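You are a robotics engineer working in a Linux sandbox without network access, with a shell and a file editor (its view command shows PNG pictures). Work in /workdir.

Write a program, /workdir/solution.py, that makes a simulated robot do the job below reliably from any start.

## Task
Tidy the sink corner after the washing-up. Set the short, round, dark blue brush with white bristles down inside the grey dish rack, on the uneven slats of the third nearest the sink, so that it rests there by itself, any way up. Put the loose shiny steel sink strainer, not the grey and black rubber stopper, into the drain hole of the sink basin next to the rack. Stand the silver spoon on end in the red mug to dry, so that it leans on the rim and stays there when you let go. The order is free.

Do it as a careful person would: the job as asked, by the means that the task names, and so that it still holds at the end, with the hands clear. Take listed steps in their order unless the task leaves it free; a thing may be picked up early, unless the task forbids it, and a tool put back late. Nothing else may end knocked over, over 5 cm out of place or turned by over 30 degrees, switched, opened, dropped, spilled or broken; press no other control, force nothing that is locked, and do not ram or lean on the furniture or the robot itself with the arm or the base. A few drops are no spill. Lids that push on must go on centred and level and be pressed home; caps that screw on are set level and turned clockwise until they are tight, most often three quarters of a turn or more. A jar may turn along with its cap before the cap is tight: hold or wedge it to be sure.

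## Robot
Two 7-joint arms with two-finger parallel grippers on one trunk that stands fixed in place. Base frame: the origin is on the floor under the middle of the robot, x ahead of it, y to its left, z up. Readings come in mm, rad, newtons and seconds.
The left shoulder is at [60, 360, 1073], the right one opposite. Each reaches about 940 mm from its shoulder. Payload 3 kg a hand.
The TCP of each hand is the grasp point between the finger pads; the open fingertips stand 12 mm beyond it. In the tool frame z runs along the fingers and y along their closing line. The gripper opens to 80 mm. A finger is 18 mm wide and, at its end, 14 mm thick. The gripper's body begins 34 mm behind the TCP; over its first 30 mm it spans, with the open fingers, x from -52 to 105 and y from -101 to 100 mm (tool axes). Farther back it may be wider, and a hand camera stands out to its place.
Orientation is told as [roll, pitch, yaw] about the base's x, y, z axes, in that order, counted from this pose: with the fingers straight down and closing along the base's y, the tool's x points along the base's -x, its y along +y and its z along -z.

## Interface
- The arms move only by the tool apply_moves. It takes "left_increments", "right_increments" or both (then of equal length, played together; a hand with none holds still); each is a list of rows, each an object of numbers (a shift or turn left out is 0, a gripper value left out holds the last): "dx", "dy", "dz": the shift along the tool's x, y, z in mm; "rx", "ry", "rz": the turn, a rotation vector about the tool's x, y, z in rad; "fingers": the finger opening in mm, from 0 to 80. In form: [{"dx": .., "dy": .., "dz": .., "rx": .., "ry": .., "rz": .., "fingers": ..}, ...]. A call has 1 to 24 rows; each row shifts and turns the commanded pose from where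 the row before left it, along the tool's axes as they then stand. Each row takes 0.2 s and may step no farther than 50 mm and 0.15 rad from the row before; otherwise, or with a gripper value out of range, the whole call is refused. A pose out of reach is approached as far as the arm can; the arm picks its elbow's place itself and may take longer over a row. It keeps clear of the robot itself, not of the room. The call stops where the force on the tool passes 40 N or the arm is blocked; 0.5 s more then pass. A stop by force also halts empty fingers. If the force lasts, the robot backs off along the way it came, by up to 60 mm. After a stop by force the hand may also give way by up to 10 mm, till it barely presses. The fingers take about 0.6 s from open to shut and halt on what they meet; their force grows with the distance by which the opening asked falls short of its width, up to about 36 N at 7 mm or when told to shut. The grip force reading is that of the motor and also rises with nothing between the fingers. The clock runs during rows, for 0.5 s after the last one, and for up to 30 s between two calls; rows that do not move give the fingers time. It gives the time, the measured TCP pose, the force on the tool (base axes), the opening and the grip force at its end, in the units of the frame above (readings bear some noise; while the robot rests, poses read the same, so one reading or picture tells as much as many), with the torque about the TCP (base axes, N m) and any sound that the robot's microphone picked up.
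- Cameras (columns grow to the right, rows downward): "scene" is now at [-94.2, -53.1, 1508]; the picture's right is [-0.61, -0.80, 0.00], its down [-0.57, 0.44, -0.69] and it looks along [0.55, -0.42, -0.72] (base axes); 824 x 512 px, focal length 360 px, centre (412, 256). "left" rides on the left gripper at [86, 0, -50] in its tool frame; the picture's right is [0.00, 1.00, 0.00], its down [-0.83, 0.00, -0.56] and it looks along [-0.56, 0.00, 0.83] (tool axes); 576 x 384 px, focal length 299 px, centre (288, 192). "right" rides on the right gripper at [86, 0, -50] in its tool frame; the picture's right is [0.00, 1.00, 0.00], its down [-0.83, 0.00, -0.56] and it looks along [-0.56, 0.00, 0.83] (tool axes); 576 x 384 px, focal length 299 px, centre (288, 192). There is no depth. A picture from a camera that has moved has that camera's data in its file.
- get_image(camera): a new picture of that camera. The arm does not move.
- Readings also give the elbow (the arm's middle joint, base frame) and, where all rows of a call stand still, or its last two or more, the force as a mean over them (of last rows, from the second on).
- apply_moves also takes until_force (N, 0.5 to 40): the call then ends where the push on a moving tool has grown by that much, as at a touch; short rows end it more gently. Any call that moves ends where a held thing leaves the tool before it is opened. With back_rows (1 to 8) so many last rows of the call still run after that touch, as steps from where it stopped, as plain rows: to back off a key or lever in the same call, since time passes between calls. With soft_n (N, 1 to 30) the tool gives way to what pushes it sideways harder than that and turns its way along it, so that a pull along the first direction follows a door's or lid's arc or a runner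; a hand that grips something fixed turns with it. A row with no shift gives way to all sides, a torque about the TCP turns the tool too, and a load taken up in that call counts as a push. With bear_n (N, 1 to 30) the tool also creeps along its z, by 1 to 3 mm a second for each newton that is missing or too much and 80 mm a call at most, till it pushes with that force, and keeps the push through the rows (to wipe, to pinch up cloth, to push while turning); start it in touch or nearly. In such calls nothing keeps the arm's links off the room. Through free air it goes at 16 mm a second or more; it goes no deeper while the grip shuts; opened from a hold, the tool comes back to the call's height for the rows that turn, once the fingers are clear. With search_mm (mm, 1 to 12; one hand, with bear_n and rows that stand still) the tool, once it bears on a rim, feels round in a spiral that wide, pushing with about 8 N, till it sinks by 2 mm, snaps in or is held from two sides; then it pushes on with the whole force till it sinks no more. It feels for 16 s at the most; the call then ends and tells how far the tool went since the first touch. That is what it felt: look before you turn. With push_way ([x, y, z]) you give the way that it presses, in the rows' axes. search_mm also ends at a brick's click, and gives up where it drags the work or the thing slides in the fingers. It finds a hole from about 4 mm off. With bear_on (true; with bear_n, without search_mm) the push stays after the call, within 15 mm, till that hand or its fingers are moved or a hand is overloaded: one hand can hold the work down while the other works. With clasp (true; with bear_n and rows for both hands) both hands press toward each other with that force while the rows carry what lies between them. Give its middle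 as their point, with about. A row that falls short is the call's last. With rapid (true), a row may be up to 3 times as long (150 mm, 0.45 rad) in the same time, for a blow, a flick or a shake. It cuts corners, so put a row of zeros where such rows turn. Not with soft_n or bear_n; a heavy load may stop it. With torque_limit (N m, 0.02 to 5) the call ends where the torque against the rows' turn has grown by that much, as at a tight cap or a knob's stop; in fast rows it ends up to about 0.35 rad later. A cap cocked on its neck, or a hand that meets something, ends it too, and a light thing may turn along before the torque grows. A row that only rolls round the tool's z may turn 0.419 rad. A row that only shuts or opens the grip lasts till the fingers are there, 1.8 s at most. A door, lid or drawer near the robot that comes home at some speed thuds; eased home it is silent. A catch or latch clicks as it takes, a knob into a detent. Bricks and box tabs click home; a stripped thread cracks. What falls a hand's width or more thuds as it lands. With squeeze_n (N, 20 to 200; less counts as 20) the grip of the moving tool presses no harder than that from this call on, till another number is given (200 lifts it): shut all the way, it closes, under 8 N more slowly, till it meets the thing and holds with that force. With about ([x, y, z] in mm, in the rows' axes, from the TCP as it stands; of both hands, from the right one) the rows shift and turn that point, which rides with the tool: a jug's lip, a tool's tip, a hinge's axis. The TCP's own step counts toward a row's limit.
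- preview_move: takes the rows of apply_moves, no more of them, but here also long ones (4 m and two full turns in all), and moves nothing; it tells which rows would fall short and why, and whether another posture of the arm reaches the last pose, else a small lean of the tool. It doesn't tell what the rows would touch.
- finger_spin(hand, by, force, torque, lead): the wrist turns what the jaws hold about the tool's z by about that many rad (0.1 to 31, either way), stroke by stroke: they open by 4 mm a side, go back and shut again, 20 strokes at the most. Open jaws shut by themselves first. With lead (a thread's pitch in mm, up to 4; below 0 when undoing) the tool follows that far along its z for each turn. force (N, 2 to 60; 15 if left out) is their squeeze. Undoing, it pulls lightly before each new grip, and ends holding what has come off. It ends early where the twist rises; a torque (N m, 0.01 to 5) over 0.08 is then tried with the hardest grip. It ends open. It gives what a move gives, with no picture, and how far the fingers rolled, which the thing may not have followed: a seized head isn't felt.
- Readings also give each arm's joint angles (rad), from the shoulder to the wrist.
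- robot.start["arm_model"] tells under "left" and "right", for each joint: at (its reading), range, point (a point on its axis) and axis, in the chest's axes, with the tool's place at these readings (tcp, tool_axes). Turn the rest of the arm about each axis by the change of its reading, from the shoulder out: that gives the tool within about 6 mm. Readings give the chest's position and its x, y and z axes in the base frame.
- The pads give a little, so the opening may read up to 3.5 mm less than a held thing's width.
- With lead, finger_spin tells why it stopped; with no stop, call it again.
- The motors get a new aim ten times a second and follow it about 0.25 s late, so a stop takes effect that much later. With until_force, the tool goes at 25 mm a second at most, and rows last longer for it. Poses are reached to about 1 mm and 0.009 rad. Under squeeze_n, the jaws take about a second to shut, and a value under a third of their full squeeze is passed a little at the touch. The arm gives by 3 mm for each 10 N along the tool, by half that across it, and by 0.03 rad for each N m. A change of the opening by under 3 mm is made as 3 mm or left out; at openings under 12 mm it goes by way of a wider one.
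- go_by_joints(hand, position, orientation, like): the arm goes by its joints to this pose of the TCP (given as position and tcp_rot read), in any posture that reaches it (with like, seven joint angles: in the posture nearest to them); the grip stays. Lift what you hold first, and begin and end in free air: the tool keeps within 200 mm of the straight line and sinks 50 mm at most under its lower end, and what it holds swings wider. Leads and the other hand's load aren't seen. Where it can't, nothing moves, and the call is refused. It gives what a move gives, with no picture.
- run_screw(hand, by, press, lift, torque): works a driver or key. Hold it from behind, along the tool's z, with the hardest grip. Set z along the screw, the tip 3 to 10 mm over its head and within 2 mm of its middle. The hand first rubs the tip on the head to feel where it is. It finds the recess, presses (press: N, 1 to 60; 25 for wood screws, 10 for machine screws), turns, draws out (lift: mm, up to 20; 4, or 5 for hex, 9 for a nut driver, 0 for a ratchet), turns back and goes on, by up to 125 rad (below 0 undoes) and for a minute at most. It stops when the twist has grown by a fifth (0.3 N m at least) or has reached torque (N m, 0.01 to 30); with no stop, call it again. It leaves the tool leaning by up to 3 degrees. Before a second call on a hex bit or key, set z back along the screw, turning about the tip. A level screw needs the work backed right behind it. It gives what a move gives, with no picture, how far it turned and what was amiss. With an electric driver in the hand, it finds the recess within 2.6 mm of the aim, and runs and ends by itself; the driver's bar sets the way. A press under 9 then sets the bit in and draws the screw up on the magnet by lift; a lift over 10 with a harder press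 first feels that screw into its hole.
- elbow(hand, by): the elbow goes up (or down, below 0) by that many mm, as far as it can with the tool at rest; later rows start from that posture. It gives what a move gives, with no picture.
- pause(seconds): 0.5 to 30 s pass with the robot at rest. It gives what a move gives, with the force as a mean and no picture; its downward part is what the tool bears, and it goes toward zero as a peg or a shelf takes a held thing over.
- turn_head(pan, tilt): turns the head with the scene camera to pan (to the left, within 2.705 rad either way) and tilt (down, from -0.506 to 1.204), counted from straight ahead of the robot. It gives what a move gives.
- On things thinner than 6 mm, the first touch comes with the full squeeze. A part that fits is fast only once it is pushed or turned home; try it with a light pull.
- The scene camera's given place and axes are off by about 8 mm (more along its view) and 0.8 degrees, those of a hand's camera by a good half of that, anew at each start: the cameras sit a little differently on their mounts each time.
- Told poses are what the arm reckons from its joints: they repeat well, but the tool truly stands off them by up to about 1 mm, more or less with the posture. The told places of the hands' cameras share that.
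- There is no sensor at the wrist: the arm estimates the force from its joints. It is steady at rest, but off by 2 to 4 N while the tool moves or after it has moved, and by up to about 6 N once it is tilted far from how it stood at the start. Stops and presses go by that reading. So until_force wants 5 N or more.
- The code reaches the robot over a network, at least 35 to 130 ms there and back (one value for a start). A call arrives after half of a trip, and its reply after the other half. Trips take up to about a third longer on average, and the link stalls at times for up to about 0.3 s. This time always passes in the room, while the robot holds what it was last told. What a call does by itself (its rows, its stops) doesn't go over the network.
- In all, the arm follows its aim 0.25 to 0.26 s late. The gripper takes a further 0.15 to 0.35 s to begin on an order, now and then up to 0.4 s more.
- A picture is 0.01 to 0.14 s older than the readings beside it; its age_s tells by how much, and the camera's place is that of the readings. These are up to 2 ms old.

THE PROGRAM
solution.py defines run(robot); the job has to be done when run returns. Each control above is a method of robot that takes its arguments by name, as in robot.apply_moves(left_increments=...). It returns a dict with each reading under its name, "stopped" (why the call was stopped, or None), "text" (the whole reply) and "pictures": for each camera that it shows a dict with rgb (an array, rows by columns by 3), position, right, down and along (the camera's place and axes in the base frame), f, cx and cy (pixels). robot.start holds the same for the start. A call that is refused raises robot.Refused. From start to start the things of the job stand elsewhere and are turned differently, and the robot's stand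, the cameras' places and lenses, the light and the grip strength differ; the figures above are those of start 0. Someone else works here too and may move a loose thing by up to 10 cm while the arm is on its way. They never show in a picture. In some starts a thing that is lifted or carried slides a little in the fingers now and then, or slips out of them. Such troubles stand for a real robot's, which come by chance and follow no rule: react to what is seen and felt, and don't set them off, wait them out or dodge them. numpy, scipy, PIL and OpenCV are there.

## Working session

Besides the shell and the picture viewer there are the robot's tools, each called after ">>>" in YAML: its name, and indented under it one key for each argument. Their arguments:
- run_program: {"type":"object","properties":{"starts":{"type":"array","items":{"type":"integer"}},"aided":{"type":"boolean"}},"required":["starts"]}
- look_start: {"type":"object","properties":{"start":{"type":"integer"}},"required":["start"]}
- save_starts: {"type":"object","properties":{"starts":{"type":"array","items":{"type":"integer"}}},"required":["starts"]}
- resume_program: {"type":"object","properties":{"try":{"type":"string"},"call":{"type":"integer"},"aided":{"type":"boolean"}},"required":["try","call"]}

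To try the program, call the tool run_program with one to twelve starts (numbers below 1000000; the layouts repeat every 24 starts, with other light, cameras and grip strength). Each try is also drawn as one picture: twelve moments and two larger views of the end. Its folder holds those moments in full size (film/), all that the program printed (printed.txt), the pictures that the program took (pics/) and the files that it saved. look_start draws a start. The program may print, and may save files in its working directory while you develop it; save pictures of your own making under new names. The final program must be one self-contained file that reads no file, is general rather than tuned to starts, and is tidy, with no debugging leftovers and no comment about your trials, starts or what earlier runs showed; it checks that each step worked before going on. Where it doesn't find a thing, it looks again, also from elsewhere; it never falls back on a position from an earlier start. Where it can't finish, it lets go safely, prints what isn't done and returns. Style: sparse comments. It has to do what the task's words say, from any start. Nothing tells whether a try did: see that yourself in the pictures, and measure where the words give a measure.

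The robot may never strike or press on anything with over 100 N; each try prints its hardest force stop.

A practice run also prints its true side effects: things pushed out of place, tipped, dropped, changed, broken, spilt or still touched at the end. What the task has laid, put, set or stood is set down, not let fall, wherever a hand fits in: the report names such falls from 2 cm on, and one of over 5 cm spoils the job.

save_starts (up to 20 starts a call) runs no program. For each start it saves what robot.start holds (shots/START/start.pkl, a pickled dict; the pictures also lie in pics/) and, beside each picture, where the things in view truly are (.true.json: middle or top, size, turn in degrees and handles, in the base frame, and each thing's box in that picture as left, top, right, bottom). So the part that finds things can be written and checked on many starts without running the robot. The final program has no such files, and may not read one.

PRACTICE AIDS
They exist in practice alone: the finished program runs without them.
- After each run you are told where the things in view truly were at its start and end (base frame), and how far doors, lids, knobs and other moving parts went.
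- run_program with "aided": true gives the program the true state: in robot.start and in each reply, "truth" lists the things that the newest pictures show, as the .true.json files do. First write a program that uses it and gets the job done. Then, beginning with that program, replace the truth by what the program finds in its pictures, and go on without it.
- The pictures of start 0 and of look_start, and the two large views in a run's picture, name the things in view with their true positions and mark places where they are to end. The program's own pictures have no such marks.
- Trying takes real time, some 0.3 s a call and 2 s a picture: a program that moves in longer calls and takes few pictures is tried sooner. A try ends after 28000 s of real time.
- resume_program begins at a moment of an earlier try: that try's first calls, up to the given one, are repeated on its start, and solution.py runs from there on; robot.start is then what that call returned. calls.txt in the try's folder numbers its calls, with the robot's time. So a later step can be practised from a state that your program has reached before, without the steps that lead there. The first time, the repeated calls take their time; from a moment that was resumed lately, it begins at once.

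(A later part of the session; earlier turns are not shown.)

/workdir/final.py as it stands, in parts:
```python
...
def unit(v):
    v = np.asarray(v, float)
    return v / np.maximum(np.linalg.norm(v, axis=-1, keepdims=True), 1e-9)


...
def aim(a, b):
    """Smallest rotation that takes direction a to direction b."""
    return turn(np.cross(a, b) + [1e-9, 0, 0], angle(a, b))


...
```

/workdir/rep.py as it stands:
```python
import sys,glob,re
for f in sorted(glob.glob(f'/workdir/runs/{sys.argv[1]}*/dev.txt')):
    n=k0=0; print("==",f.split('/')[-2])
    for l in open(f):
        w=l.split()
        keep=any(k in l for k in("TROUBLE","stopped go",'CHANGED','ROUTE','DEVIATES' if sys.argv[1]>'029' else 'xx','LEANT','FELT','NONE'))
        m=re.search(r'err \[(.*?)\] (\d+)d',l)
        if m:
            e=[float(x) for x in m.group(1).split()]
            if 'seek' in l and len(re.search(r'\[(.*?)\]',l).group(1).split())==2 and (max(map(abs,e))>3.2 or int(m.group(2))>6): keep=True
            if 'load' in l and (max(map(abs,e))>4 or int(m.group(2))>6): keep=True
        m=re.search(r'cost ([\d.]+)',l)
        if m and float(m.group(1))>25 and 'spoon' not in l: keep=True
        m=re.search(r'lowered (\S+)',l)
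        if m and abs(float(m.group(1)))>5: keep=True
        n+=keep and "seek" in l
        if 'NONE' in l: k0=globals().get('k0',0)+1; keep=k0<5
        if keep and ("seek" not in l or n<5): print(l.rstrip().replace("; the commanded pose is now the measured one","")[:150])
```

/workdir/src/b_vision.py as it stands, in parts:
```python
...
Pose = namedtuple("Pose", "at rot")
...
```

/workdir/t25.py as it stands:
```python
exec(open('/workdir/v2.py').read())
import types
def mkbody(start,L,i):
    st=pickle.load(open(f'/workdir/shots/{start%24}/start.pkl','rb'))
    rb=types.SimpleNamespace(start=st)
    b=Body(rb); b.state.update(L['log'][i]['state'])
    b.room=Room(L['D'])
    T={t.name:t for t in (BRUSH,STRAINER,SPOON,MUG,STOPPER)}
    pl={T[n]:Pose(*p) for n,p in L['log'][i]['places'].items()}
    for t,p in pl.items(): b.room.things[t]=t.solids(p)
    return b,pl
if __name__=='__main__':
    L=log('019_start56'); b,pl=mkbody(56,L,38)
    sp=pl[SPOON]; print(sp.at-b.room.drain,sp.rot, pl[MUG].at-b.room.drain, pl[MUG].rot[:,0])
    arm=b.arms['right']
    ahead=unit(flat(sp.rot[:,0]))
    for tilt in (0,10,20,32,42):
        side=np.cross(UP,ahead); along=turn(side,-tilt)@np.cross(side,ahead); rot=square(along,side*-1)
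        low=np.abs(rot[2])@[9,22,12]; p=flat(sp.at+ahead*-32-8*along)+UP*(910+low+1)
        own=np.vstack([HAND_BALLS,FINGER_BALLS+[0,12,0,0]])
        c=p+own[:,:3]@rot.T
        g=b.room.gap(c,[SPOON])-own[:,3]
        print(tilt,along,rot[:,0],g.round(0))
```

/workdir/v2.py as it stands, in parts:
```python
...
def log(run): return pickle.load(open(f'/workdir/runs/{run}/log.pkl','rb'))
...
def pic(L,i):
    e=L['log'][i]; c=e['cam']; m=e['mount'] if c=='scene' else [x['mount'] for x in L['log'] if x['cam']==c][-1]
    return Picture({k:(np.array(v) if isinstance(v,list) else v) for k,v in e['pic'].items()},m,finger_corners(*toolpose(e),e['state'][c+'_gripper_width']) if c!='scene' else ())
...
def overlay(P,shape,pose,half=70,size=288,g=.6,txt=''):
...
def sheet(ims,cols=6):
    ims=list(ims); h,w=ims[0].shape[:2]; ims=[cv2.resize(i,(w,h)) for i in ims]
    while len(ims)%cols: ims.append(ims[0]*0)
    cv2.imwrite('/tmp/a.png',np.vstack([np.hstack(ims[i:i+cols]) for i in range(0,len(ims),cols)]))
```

```bash
cd /workdir && awk '/mount left|seek spoon/{on=1} on' runs/034_start123/dev.txt | grep -v 'seek mug\|NONE\|strainer\|brush' | cut -c1-170 | sed -n '1,150p'; python rep.py 034 | grep -v "^.* seek mug" | head -120
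```

```text
20 seek spoon [3, 4, 5] [-178.  563.  919.] tilt 1.0 0.71 err [-1.   0.2 -0.2] 2d 5.4s
42 DRAIN [6, 7] [ 509.5 -598.6  745.6] 0.44 [0.08] 0.6s
52 RACK [8, 9] [ 613.3 -137.4  941.4] 0.44 [0.37] 1.3s
63 seek stopper [10, 11] [233. 173. 930.] tilt 1.0 0.74 err [0.4 0.3 0.3] 1d 0.9s
84   confirm 14 0.7 1.4
86   confirm 15 0.67 0.5
94   load 15  [ 9.9 -0.   9.5] w 57.7 
102   load 15  [ 9.9 -0.   9.5] w 57.1 
104   load 15  [ 9.9 -0.   9.5] w 57.1 
108   lowered 1.1 w 57.1
134   confirm 20 0.37 3.4
136   confirm 21 0.37 2.1
143   load 22  [19.5  0.  11.6] w 15.1 err [0.3 0.1 0.5] 2d
155   load 23  [19.5  0.  11.6] w 15.1 err [-0.1  0.5  1. ] 1d
157   load 24  [19.5  0.  11.6] w 15.1 err [-0.   0.5  0.8] 1d
161   lowered 1.1 w 15.1
191   confirm 27 0.41 0.7
193   confirm 28 0.38 0.4
200   load 29  [ 0.8 -0.  19.4] w 15.1 err [ 0.7 -0.1  0.3] 2d
205   load 30  [ 0.8 -0.  19.4] w 15.1 err [-0.   0.6  1.3] 0d
207   load 31  [ 0.8 -0.  19.4] w 15.1 err [-0.3  0.7  0.7] 3d
211   lowered 0.2 w 15.1
244 seek spoon [34, 35] [-173.  570.  919.] tilt 2.0 0.6 err [-0.4 -0.4 -0.3] 2d 2.2s
256   head 38 [ 8.5  0.5 -1.4] 0.84
256   spoon_grasp r [-24.9  14.3   0.2] gap 7.3 cost 6.4 
256   spoon_set_down r [93.8 31.2 20. ] gap 11.3 cost 3.6 
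256   spoon_grasp l [-24.8  14.3   0.1] gap 7.3 cost 6.5 
256   spoon_set_down l [-99.5 -21.6  20.2] gap 11.6 cost 4.2 
269   confirm 39 0.47 0.4
271   confirm 40 0.05 3.3
271 TROUBLE confirm the spoon is not where it was w 24.4
273   ROUTE [13.4 56.4] 13.0 0.5s
280 seek spoon [41, 42] [-187.  491.  918.] tilt 15.0 0.63 err [-0.  -1.2 -0.7] 1d 2.7s
290 seek spoon [41, 42, 43, 44] [-187.  492.  919.] tilt 15.0 0.59 err [-0.1 -0.8 -0.1] 1d 5.1s
302   head 47 [ 8.4  1.2 -1.4] 0.83
302   spoon_grasp r [-29.5  21.8  -0.1] gap 7.8 cost 2.3 
302   spoon_set_down r [72.  27.9 22. ] gap 14.2 cost 2.3 
302   spoon_grasp l [-29.6  21.8   0.1] gap 7.7 cost 2.7 
302   spoon_set_down l [-50.8 -39.4  21.6] gap 10.5 cost 3.6 
314   confirm 48 0.58 0.3
316   confirm 49 0.58 0.3
324   load 50  [27.9  0.  18.9] w 8.7 err [-0.5  0.3 -0.6] 2d
324   spoon_set_down r [-34.8 163.1  22. ] gap 12.2 cost 3.1 
324   ROUTE [14.6 44.6] 15.0 0.9s
329 DEVIATES [-0.41, -0.38, 1.1, 2.36, 0.57, 1.05, -0.79] [0.03, 0.01, -0.01, 0.0, -0.04, 0.01, 0.14]
329 stopped go_by_joints stopped (right hand): the held thing left the tool; the commanded pose is now the measured one
330 TROUBLE check_grip the spoon has slipped out of the fingers w 24.1
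332   ROUTE [14.4 35.9] 14.0 0.3s
337 seek spoon [51, 52] [-36. 536. 950.] tilt 26.0 0.38 err [ 84.3 -62.4  30.9] 141d 1.3s
343 seek spoon [51, 52, 53, 54] [-122.  599.  919.] tilt 14.0 0.39 err [-1.   0.  -0.2] 1d 2.0s
350 seek spoon [53, 54, 55, 56] [-122.  599.  918.] tilt 14.0 0.42 err [-1.3  0.  -0.6] 1d 1.9s
362   head 59 [ 8.1  0.6 -1.2] 0.81
362   spoon_grasp r [ 20.  -44.2  18.5] gap 7.4 cost 17.4 
362   spoon_in_the_open r [-178.5  567.2   55.1] gap 7.5 cost 2.8 
362   spoon_grasp r [ 20.  -33.2  21.1] gap 7.6 cost 9.3 
362   spoon_in_the_open r [-169.8  557.5   46.3] gap 7.8 cost 2.8 
362   spoon_grasp l [ 20.  -44.2  18.5] gap 7.4 cost 16.6 
362   spoon_in_the_open l [-185.4  594.1   62.5] gap 7.5 cost 2.8 
362   spoon_grasp l [ 14.  -30.4  23.8] gap 7.5 cost 10.6 
362   spoon_in_the_open l [-170.3  557.5   44.4] gap 7.5 cost 2.8 
376   confirm 60 0.36 1.9
378   confirm 61 0.32 2.8
387 stopped apply_moves stopped in row 3 (right hand): the held thing left the tool; the commanded pose is now the measured one
387 TROUBLE move stopped in row 3 (right hand): the held thing left the tool; the commanded pose is now the measured one w 0.0
388 TROUBLE check_grip the spoon has slipped out of the fingers w 24.1
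399 seek spoon [62, 63] [-128.  593.  919.] tilt 15.0 0.51 err [-1.4 -0.2  0.3] 1d 1.1s
410   head 66 [ 8.3  1.  -0.8] 0.82
410   spoon_grasp r [ 20.  -30.2   6.7] gap 7.7 cost 13.0 
410   spoon_in_the_open r [-192.7  563.8   57.1] gap 12.7 cost 3.0 
410   spoon_grasp r [ 20.  -25.9   8.8] gap 7.7 cost 5.0 
410   spoon_in_the_open r [-186.4  568.5   62.9] gap 12.7 cost 2.8 
410   spoon_grasp l [ 20.  -33.4   5.1] gap 7.8 cost 12.7 
410   spoon_in_the_open l [-191.7  553.7   33.4] gap 12.7 cost 2.5 
410   spoon_grasp l [ 20.  -22.2  10.7] gap 7.7 cost 5.7 
410   spoon_in_the_open l [-173.9  554.8   49.8] gap 9.2 cost 2.8 
424   confirm 67 0.45 0.7
426   confirm 68 0.45 0.6
430 stopped apply_moves stopped in row 1 (right hand): the force on the tool passed its limit at 40 N (the readings are from after the stop); the commanded pose is now th
430 TROUBLE move stopped in row 1 (right hand): the force on the tool passed its limit at 40 N (the readings are from after the stop); the commanded pose is now the measu
442 seek spoon [69, 70] [-120.  589.  919.] tilt 170.0 0.46 err [-0.9  2.3 -0.7] 2d 2.0s
455   head 73 [ 8.5  0.5 -1.2] 0.82
455   spoon_grasp r [-37.  -11.1  32. ] gap 0.1 cost 68.7 
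455   spoon_in_the_open r [-184.2  553.4   28.8] gap 0.9 cost 18.6 
478   confirm 74 0.38 0.9
480   confirm 75 0.54 1.9
497 seek spoon [76, 77] [-121.  584.  919.] tilt 172.0 0.45 err [-1.6 -2.4 -1.4] 2d 2.1s
510   head 80 [ 8.7  0.2 -1. ] 0.81
510   spoon_grasp r [-25.  -23.3  29.5] gap 1.6 cost 83.4 
510   spoon_in_the_open r [-147.2  567.5   54.5] gap 1.9 cost 14.2 
510   spoon_grasp l [-24.8 -24.   29.7] gap 1.3 cost 95.0 
510   spoon_in_the_open l [-147.5  566.5   54.2] gap 1.3 cost 15.8 
510   spoon_grasp l [-32.7  -7.9  32. ] gap 0.7 cost 73.2 
510   spoon_in_the_open l [-148.1  566.4   53.8] gap 1.3 cost 16.3 
539 mount left 3 [-2.5  2.3 -3.9  1.9  2.7  8.8]
550   confirm 84 0.57 1.5
552   confirm 85 0.51 2.1
563   ROUTE [ 3.9 48.4] 4.0 0.5s
572 seek spoon [86, 87] [-120.  587.  920.] tilt 175.0 0.51 err [-0.4  0.9 -0.5] 1d 2.2s
589   head 90 [ 7.9  1.5 -1.4] 0.81
589   spoon_grasp r [-26.4 -23.9  29.5] gap 0.1 cost 93.8 
589   spoon_in_the_open r [-148.1  566.8   54.9] gap 1.7 cost 14.9 
589   spoon_grasp l [-33.7  -7.8  32. ] gap 0.0 cost 79.9 
589   spoon_in_the_open l [-159.3  567.6   55.8] gap 1.3 cost 16.3 
606   confirm 91 0.5 2.1
607   confirm 92 0.65 2.6
624 seek spoon [93, 94] [-118.  587.  918.] tilt 169.0 0.42 err [ 1.6  0.6 -1.6] 4d 1.2s
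632 seek spoon [93, 94, 95, 96] [-118.  588.  920.] tilt 168.0 0.42 err [ 1.6  1.4 -0. ] 3d 2.1s
649   head 99 [ 8.5  0.9 -1. ] 0.81
649   spoon_grasp r [-25.2 -10.   32. ] gap 1.0 cost 95.7 
649   spoon_in_the_open r [-150.4  567.    55.2] gap 1.0 cost 17.7 
649   spoon_grasp l [-27.3  -6.9  32. ] gap 0.5 cost 82.7 
649   spoon_in_the_open l [-147.2  566.5   53.1] gap 1.4 cost 15.9 
669   confirm 100 0.55 2.2
671   confirm 101 0.46 4.1
688 seek spoon [102, 103] [-117.  596.  918.] tilt 4.0 0.48 err [ 2.3  9.7 -2.1] 0d 2.0s
702   head 106 [ 8.7  1.2 -1. ] 0.82
702   spoon_grasp r [ 20.  -37.4  22.9] gap 5.3 cost 21.1 
702   spoon_in_the_open r [-169.8  582.9   64.3] gap 5.4 cost 4.9 
702   spoon_grasp r [ 20.  -32.1  24.3] gap 5.9 cost 13.4 
702   spoon_in_the_open r [-162.5  561.2   49.1] gap 5.9 cost 4.1 
702   spoon_grasp l [ 19.9 -37.4  22.9] gap 5.3 cost 20.5 
702   spoon_in_the_open l [-166.7  563.3   51. ] gap 5.3 cost 4.7 
702   spoon_grasp l [ 20.  -34.9  23.6] gap 5.6 cost 13.6 
702   spoon_in_the_open l [-176.5  554.8   34.2] gap 5.7 cost 4.5 
719   confirm 107 0.48 1.4
721   confirm 108 0.34 2.6
736 end
== 034_start103
268   spoon_grasp l NONE
268   spoon_grasp l NONE
== 034_start104
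172 DEVIATES [-0.17, 0.16, -0.15, 2.74, 0.26, -0.18, -2.28] [-0.07, 0.0, 0.11, -0.01, 0.2, -0.0, -0.16]
== 034_start109
192   load 29 CHANGED [ 5.9  2.  30.5] w 14.4 err [ 1.1 -2.7 -1.4] 1d
203   lowered 19.4 w 14.4
222   FELT [ 1.7 -2.1 -0.9]
306   load 45 CHANGED [25.5 -1.2 31.7] w 9.4 err [-0.5  0.8 -0.6] 2d
336 seek spoon [51, 52] [-112.  250.  918.] tilt 44.0 0.33 err [ 99.2 -74.9 -74.3] 102d 1.1s
== 034_start110
66 seek brush [12, 13] [260.  50. 955.] tilt 91.0 0.73 err [ 1.1  0.3 -3.4] 2d 2.0s
111   strainer_grasp r [-69.9  64.2   0.3  -0.4] gap 9.3 cost 35.8
146   lowered 9.6 w 14.1
182   load 29 CHANGED [18.5 -0.4 13.4] w 14.6 err [-0.7 -0.8  0.2] 3d
225   load 36  [ 6.2 -0.  20.9] w 15.0 err [-0.2  0.2  0. ] 7d
230   load 37  [ 6.2 -0.  20.9] w 15.0 err [-0.4 -0.1 -0.2] 7d
232   load 38  [ 6.2 -0.  20.9] w 15.0 err [-0.3  0.6 -0.6] 7d
326   load 52 CHANGED [23.1 -1.5 28.2] w 9.1 err [-3.1  2.5  0.1] 2d
== 034_start120
== 034_start121
== 034_start122
58 seek brush [10, 11] [258.  49. 958.] tilt 90.0 0.8 err [ 0.2  3.4 -0.2] 2d 1.7s
== 034_start123
256   spoon_grasp r NONE
256   spoon_grasp l NONE
271 TROUBLE confirm the spoon is not where it was w 24.4
273   ROUTE [13.4 56.4] 13.0 0.5s
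302   spoon_grasp r NONE
302   spoon_grasp l NONE
324   ROUTE [14.6 44.6] 15.0 0.9s
329 DEVIATES [-0.41, -0.38, 1.1, 2.36, 0.57, 1.05, -0.79] [0.03, 0.01, -0.01, 0.0, -0.04, 0.01, 0.14]
329 stopped go_by_joints stopped (right hand): the held thing left the tool
330 TROUBLE check_grip the spoon has slipped out of the fingers w 24.1
332   ROUTE [14.4 35.9] 14.0 0.3s
337 seek spoon [51, 52] [-36. 536. 950.] tilt 26.0 0.38 err [ 84.3 -62.4  30.9] 141d 1.3s
387 TROUBLE move stopped in row 3 (right hand): the held thing left the tool w 0.0
388 TROUBLE check_grip the spoon has slipped out of the fingers w 24.1
430 TROUBLE move stopped in row 1 (right hand): the force on the tool passed its limit at 40 N (the readings are from after the stop) w 21.5
563   ROUTE [ 3.9 48.4] 4.0 0.5s
== 034_start124
122   strainer_grasp r [-74.5  56.6   0.   -0.1] gap 8.4 cost 46.2
158   lowered 14.3 w 14.5
276 TROUBLE confirm the spoon is not where it was w 23.7
278   ROUTE [14.  81.8] 14.0 0.5s
323   load 51 CHANGED [21.5 -0.6 24.8] w 2.3 err [ 4.7 -0.3 12.7] 14d
331   lowered 5.6 w 2.3
== 034_start125
139   load 22 CHANGED [15.6  1.  26.7] w 14.6 err [-0.8 -0.2 -0.1] 2d
237 TROUBLE move stopped in row 1 (left hand): the held thing left the tool w 0.0
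240 TROUBLE check_grip the spoon has slipped out of the fingers w 23.9
319 seek spoon [49, 50] [-196.  372.  991.] tilt 62.0 0.42 err [ 7.   1.2 -1.3] 5d 2.2s
== 034_start126
== 034_start127
286   spoon_grasp l NONE
286   spoon_grasp l NONE
```

```bash
cd /workdir && cat > t56.py <<'E'
exec(open('t25.py').read().split("if __name__")[0])
L=log('034_start123'); ims=[]
for i in (53,55,60,61,62,67,68,69,75,85,102,108):
    e=L['log'][i]; t=e['known']['spoon']; C=np.array(t['centre']); T=Pose(C,aim(np.array([1.,0,0]),unit(C-t['handles'][0])))
    print(i,{k:v for k,v in t.items() if k not in('name','box')},e['known']['dish rack_top'] if 'dish rack_top' in e['known'] else '')
    ims.append(overlay(pic(L,i),None,T,130,330,txt=str(i)))
sheet(ims,4)
E
python t56.py | cut -c1-330; awk '$0 ~ /apply_moves/' runs/034_start123/calls.txt | sed -n '1,3p'; grep -n "" runs/034_start123/calls.txt | awk -F'[ :]+' '1' | sed -n '255,285p' | cut -c1-200
```

```text
53 {'centre': [389.0, 0.0, 919.0], 'size': [189.0, 39.0, 18.0], 'yaw': -119.0, 'tilt': 14, 'foot_top_z': [905.0, 933.0], 'handles': [[402.0, 23.0, 919.0]]} {'name': 'dish rack', 'top': [619.0, -236.0, 941.0], 'size': [150.0, 280.0], 'yaw': -90.0}
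55 {'centre': [389.0, 0.0, 919.0], 'size': [189.0, 39.0, 18.0], 'yaw': -119.0, 'tilt': 14, 'foot_top_z': [905.0, 933.0], 'handles': [[402.0, 23.0, 919.0]]} {'name': 'dish rack', 'top': [619.0, -236.0, 941.0], 'size': [150.0, 280.0], 'yaw': -90.0}
60 {'centre': [389.0, 0.0, 919.0], 'size': [189.0, 39.0, 18.0], 'yaw': -119.0, 'tilt': 14, 'foot_top_z': [905.0, 933.0], 'handles': [[402.0, 23.0, 919.0]]} {'name': 'dish rack', 'top': [619.0, -236.0, 941.0], 'size': [150.0, 280.0], 'yaw': -90.0}
61 {'centre': [389.0, 0.0, 919.0], 'size': [189.0, 39.0, 18.0], 'yaw': -119.0, 'tilt': 14, 'foot_top_z': [905.0, 933.0], 'handles': [[402.0, 23.0, 919.0]]} {'name': 'dish rack', 'top': [619.0, -236.0, 941.0], 'size': [150.0, 280.0], 'yaw': -90.0}
62 {'centre': [383.0, -5.0, 919.0], 'size': [189.0, 39.0, 18.0], 'yaw': -128.0, 'tilt': 14, 'foot_top_z': [905.0, 933.0], 'handles': [[399.0, 16.0, 919.0]]} {'name': 'dish rack', 'top': [619.0, -236.0, 941.0], 'size': [150.0, 280.0], 'yaw': -90.0}
67 {'centre': [383.0, -5.0, 919.0], 'size': [189.0, 39.0, 18.0], 'yaw': -128.0, 'tilt': 14, 'foot_top_z': [905.0, 933.0], 'handles': [[399.0, 16.0, 919.0]]} {'name': 'dish rack', 'top': [619.0, -236.0, 941.0], 'size': [150.0, 280.0], 'yaw': -90.0}
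68 {'centre': [383.0, -5.0, 919.0], 'size': [189.0, 39.0, 18.0], 'yaw': -128.0, 'tilt': 14, 'foot_top_z': [905.0, 933.0], 'handles': [[399.0, 16.0, 919.0]]} {'name': 'dish rack', 'top': [619.0, -236.0, 941.0], 'size': [150.0, 280.0], 'yaw': -90.0}
69 {'centre': [390.0, -12.0, 920.0], 'size': [189.0, 39.0, 18.0], 'yaw': -114.0, 'tilt': 177, 'foot_top_z': [907.0, 932.0], 'handles': [[401.0, 12.0, 921.0]]} {'name': 'dish rack', 'top': [628.0, -243.0, 941.0], 'size': [150.0, 280.0], 'yaw': -91.0}
75 {'centre': [390.0, -12.0, 920.0], 'size': [189.0, 39.0, 18.0], 'yaw': -114.0, 'tilt': 177, 'foot_top_z': [907.0, 932.0], 'handles': [[401.0, 12.0, 921.0]]} {'name': 'dish rack', 'top': [628.0, -243.0, 941.0], 'size': [150.0, 280.0], 'yaw': -91.0}
85 {'centre': [390.0, -12.0, 920.0], 'size': [189.0, 39.0, 18.0], 'yaw': -114.0, 'tilt': 177, 'foot_top_z': [907.0, 932.0], 'handles': [[401.0, 12.0, 921.0]]} {'name': 'dish rack', 'top': [628.0, -243.0, 941.0], 'size': [150.0, 280.0], 'yaw': -91.0}
102 {'centre': [390.0, -12.0, 920.0], 'size': [189.0, 39.0, 18.0], 'yaw': -114.0, 'tilt': 177, 'foot_top_z': [907.0, 932.0], 'handles': [[401.0, 12.0, 921.0]]} {'name': 'dish rack', 'top': [628.0, -243.0, 941.0], 'size': [150.0, 280.0], 'yaw': -91.0}
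108 {'centre': [390.0, -12.0, 920.0], 'size': [189.0, 39.0, 18.0], 'yaw': -114.0, 'tilt': 177, 'foot_top_z': [907.0, 932.0], 'handles': [[401.0, 12.0, 921.0]]} {'name': 'dish rack', 'top': [628.0, -243.0, 941.0], 'size': [150.0, 280.0], 'yaw': -91.0}
1 5.4 s apply_moves
48 80.9 s apply_moves
52 85.6 s apply_moves
255:255 409.2 s go_by_joints
256:256 410.3 s turn_head
257:257 410.3 s get_image
258:258 419.2 s apply_moves
259:259 421.3 s go_by_joints
260:260 422.8 s go_by_joints
261:261 423.6 s go_by_joints
262:262 423.7 s get_image
263:263 425.6 s apply_moves
264:264 425.6 s get_image
265:265 429.8 s apply_moves
266:266 430.5 s apply_moves
267:267 432.6 s apply_moves
268:268 434.6 s apply_moves
269:269 436.8 s go_by_joints
270:270 439.1 s go_by_joints
271:271 440.1 s go_by_joints
272:272 440.1 s get_image
273:273 442.3 s go_by_joints
274:274 442.4 s get_image
275:275 446.7 s go_by_joints
276:276 448.0 s go_by_joints
277:277 448.1 s get_image
278:278 449.8 s go_by_joints
279:279 450.7 s go_by_joints
280:280 450.8 s get_image
281:281 453.2 s go_by_joints
282:282 454.1 s go_by_joints
283:283 455.1 s turn_head
284:284 455.2 s get_image
285:285 471.6 s apply_moves
```

View /tmp/a.png

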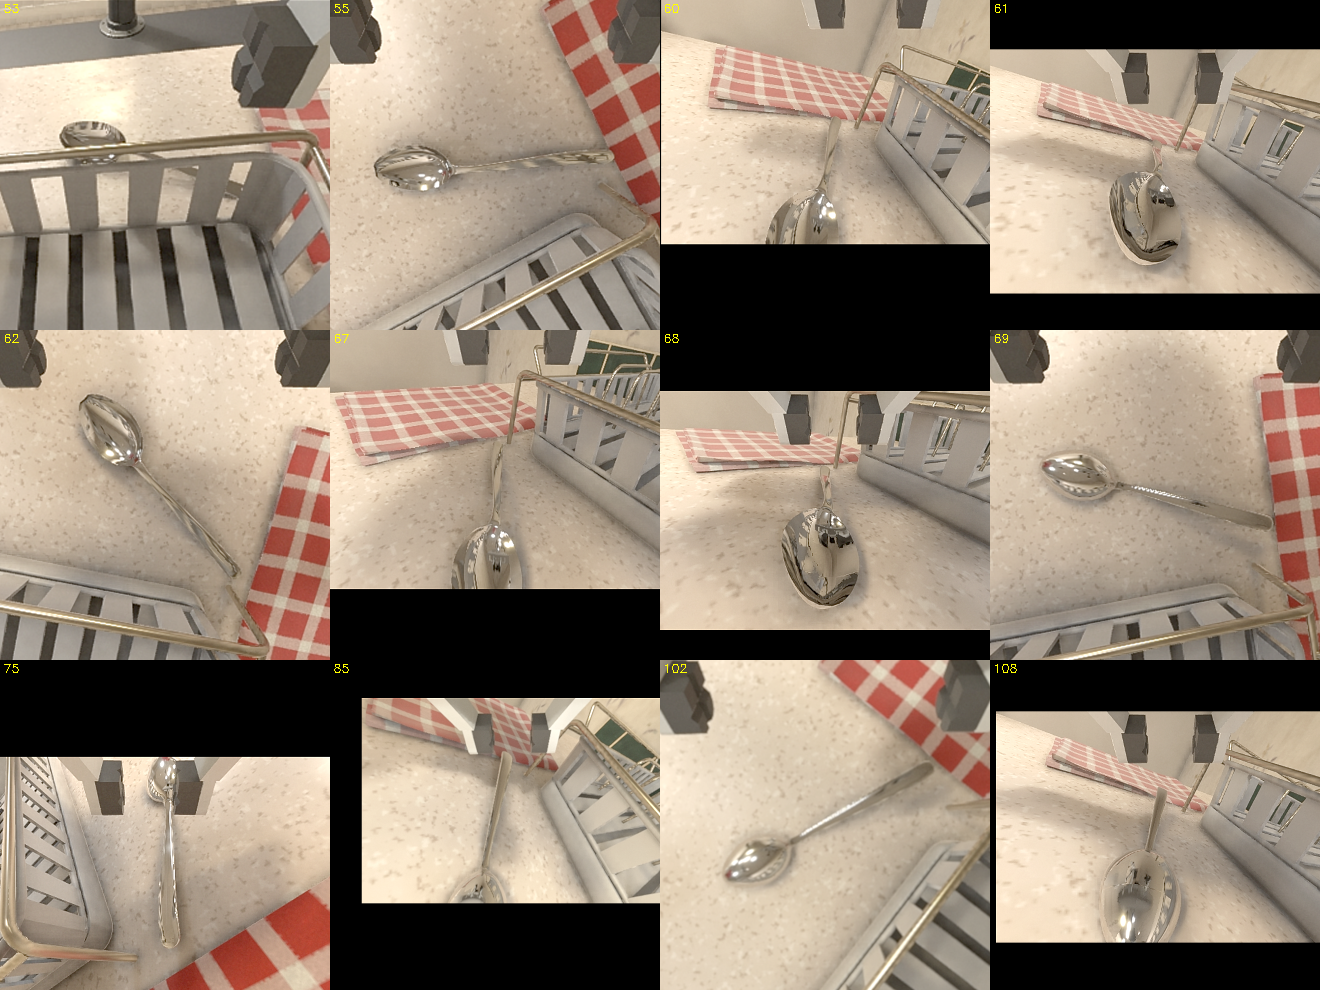

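```bash
cd /workdir && cat t49.py; cp solution.py /tmp/sol_keep.py; cat > solution.py <<'E'
import pickle, numpy as np
def run(robot):
    s=dict(robot.start); print(s['text'][:1200])
    out={'state':{k:v for k,v in s.items() if k!='pictures'}}
    out['scene']=robot.get_image(camera='scene')['pictures']['scene']
    out['right']=robot.get_image(camera='right')['pictures']['right']
    pickle.dump(out,open('probe.pkl','wb'))
E
```

```text
exec(open('t48.py').read().split("if __name__=='__main__':\n  for slip")[0])
L=log('029_start103')
def mk(k,room):
    st=pickle.load(open(f'/workdir/shots/{k}/start.pkl','rb')); j=Job(types.SimpleNamespace(start=st)); j.room=j.body.room=room
    j.body.state.update({k_:v for k_,v in L['log'][90]['state'].items()}); return j
slip=int(sys.argv[1]); n=0
for k,room,s,mug in cases(12,slip):
    if pinch(room,s,[(-42,-18),(8,42),(-10,10)])>0.01: continue
    n+=1
    if slip and n%2: continue
    j=mk(k,room); j.note(SPOON,s); t=time.time()
    g,d=j.best_spoon_grasp(s,mug); del room.things[SPOON]
    print(k,(s.at-room.drain)[:2].round(),round(np.degrees(np.arctan2(*s.rot[1::-1,0]))),'mug',(mug.at-room.drain)[:2].round(),g and (g.arm.side[0],g.x.round().tolist(),round(g.gap),round(g.cost)),d and (d.x.round().tolist(),round(d.cost)),f'{time.time()-t:.0f}s',flush=True)
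```

>>> resume_program:
  try: "034_start123"
  call: 265
  aided: true

```text
start 123: the program ran to its end; ended at 431 s after 2 calls; force stops 0; side effects: dessert spoon is still touched; counter is still touched; picture: runs/035_start123/film.png
truly, at the start (base frame, mm): palm brush middle [767.0, -551.0, 958.0], turned -6.0 degrees; dish rack top [619.0, -236.0, 941.0], turned -90.0 degrees; basket strainer middle [771.0, -645.0, 951.0], turned -89.0 degrees; basket drain hole top [509.0, -599.0, 728.0], turned -90.0 degrees; spoon middle [337.0, -28.0, 919.0], turned -174.0 degrees; pull-down spray head middle [586.0, -619.0, 1147.0], slid to -0.0 (shut 0.0, open 75.0); tap spout middle [691.0, -721.0, 1252.0], turned to -45.1 degrees (shut -45.0, open 48.0); dish rack middle [639.0, -135.0, 979.0], turned -90.0 degrees; tea towel middle [431.0, 175.0, 913.0], its own corners [[305.0, 265.0, 911.0], [303.0, 259.0, 913.0], [313.0, 260.0, 914.0], [314.0, 263.0, 916.0]], 26% lying open; mug middle [249.0, -244.0, 957.0], turned 84.0 degrees; brush soap button middle [772.0, -504.0, 957.0], slid to -0.0 (shut 0.0, open 6.0); disposer stopper middle [742.0, -426.0, 930.0], turned -90.0 degrees; rack cutlery cup middle [812.0, -258.0, 969.0], turned -90.0 degrees
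truly, at the end (base frame, mm): palm brush middle [599.0, -239.0, 971.0], turned -1.0 degrees; dish rack top [628.0, -243.0, 941.0], turned -91.0 degrees; basket strainer middle [510.0, -599.0, 735.0], turned -39.0 degrees; basket drain hole top [509.0, -599.0, 728.0], turned -90.0 degrees; spoon middle [397.0, -16.0, 920.0], turned -121.0 degrees; tea towel middle [431.0, 175.0, 913.0], its own corners [[305.0, 265.0, 911.0], [303.0, 259.0, 913.0], [313.0, 260.0, 914.0], [314.0, 263.0, 916.0]], 26% lying open; mug middle [249.0, -244.0, 957.0], turned 84.0 degrees; dish rack middle [649.0, -142.0, 979.0], turned -91.0 degrees; brush soap button middle [600.0, -191.0, 971.0], slid to -0.0 (shut 0.0, open 6.0); pan cupboard door middle [252.0, -29.0, 510.0], turned to 0.0 degrees (shut 0.0, open 108.0)
truly, parts that move: pull-down spray head slides from 0 (shut) to 75 (open) mm: -0 at the start, -0 to -0 on the way, -0 at the end; tap spout turns from -45 (shut) to 48 (open) degrees: -45.1 at the start, -45.1 to -45.1 on the way, -45.1 at the end; brush soap button slides from 0 (shut) to 6 (open) mm: -0 at the start, -0 to -0 on the way, -0 at the end; tap lever turns from 0 (shut) to 42 (open) degrees: -0 at the start, -0 to -0 on the way, -0 at the end; tap heat knob turns from 0 (shut) to 90 (open) degrees: -0 at the start, -0 to -0 on the way, -0 at the end; left sink cupboard door turns from 0 (shut) to 108 (open) degrees: 0 at the start, 0 to 0 on the way, 0 at the end; pan cupboard door turns from 0 (shut) to 108 (open) degrees: 0 at the start, 0 to 0 on the way, 0 at the end
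t: 429.8
left_position: [279.9, 600.1, 1220.9]
left_tcp_rot: [0.0, 0.0, 0.0]
left_wrist_force: [-2.1, 0.9, 0.5]
left_torque: [-0.11, -0.55, 0.0]
left_gripper_width: 80.0
left_gripper_force: 0.1
left_joint angles: [0.494, -1.187, -0.688, 2.279, -0.665, 1.876, -0.035]
left_elbow: [-152.1, 533.9, 1251.1]
right_position: [392.2, -27.8, 925.4]
right_tcp_rot: [-0.005, -0.536, 0.862]
right_wrist_force: [9.6, -17.5, 30.2]
right_torque: [0.33, -0.21, 0.35]
right_gripper_width: 19.1
right_gripper_force: 0.0
right_joint angles: [0.278, 0.012, 0.316, 2.737, -0.796, -0.178, 0.553]
right_elbow: [132.0, -312.8, 1388.1]
right joints allow a turn about the tool's z of: [2.967, -4.363]
chest position: [-0.4, 0.1, 1072.9]
chest axes: [[1.0, 0.0002, 0.0007], [-0.0002, 1.0, -0.0001], [-0.0007, 0.0001, 1.0]]
head pan, tilt: [-0.661, 0.942]
stopped in row 14 (right hand): the force on the tool changed by as much as was asked; the commanded pose now lies on the row's line, as far along as the tool got
```

```bash
cd /workdir && ls && wc -l src/*.py && cat build.py && cat ed.py
```

```text
__pycache__
aid.py
aid2.py
build.py
cal.py
dev.py
devlog.py
e_all.py
e_pick.py
ed.py
final.py
geo.py
inject_drop.py
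inject_spoon.py
kin.py
layouts.pkl
lg.py
lib.py
m1.py
m2.py
m3.py
mont.py
off.py
ov.py
pics
rep.py
runs
s1.py
s2.py
sheet.py
shots
solution.py
src
src_019
src_029b
src_aided
start0
t1.py
t10.py
t11.py
t12.py
t13.py
t14.py
t15.py
t2.py
t20.py
t21.py
t22.py
t23.py
t24.py
t25.py
t26.py
t27.py
t28.py
t29.py
t3.py
t30.py
t31.py
t32.py
t33.py
t34.py
t35.py
t36.py
t37.py
t38.py
t39.py
t4.py
t40.py
t41.py
t42.py
t43.py
t44.py
t45.py
t46.py
t47.py
t48.py
t49.py
t5.py
t50.py
t51.py
t52.py
t53.py
t54.py
t55.py
t56.py
t6.py
t7.py
t8.py
t9.py
tab.py
tomo.py
tomo2.py
tomo3.py
tomo4.py
v2.py
vt.py
  490 src/a_motion.py
  335 src/b_vision.py
  195 src/c_job.py
  500 src/d_job.py
  153 src/things.py
    9 src/things_aid.py
 1682 total
import sys
src=''.join(open(f'/workdir/src/{f}.py').read() for f in ('a_motion','b_vision','things','c_job','d_job'))
open('/workdir/final.py','w').write(src)
if len(sys.argv)>1 and sys.argv[1]=='dev': src+=open('/workdir/devlog.py').read()
for extra in sys.argv[2:]: src+=open(f'/workdir/inject_{extra}.py').read()
open('/workdir/solution.py','w').write(src)
print([i+1 for i,l in enumerate(open('/workdir/final.py')) if len(l)>121], len(src.splitlines()))
def sub(path,*pairs):
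    path='/workdir/'+path; s=open(path).read()
    for a,b in pairs:
        if isinstance(a,tuple):
            i=s.index(a[0]); j=s.index(a[1],i) if a[1] else len(s); s=s[:i]+b+s[j:]
        else:
            assert a in s,(path,a); s=s.replace(a,b)
    open(path,'w').write(s)
```

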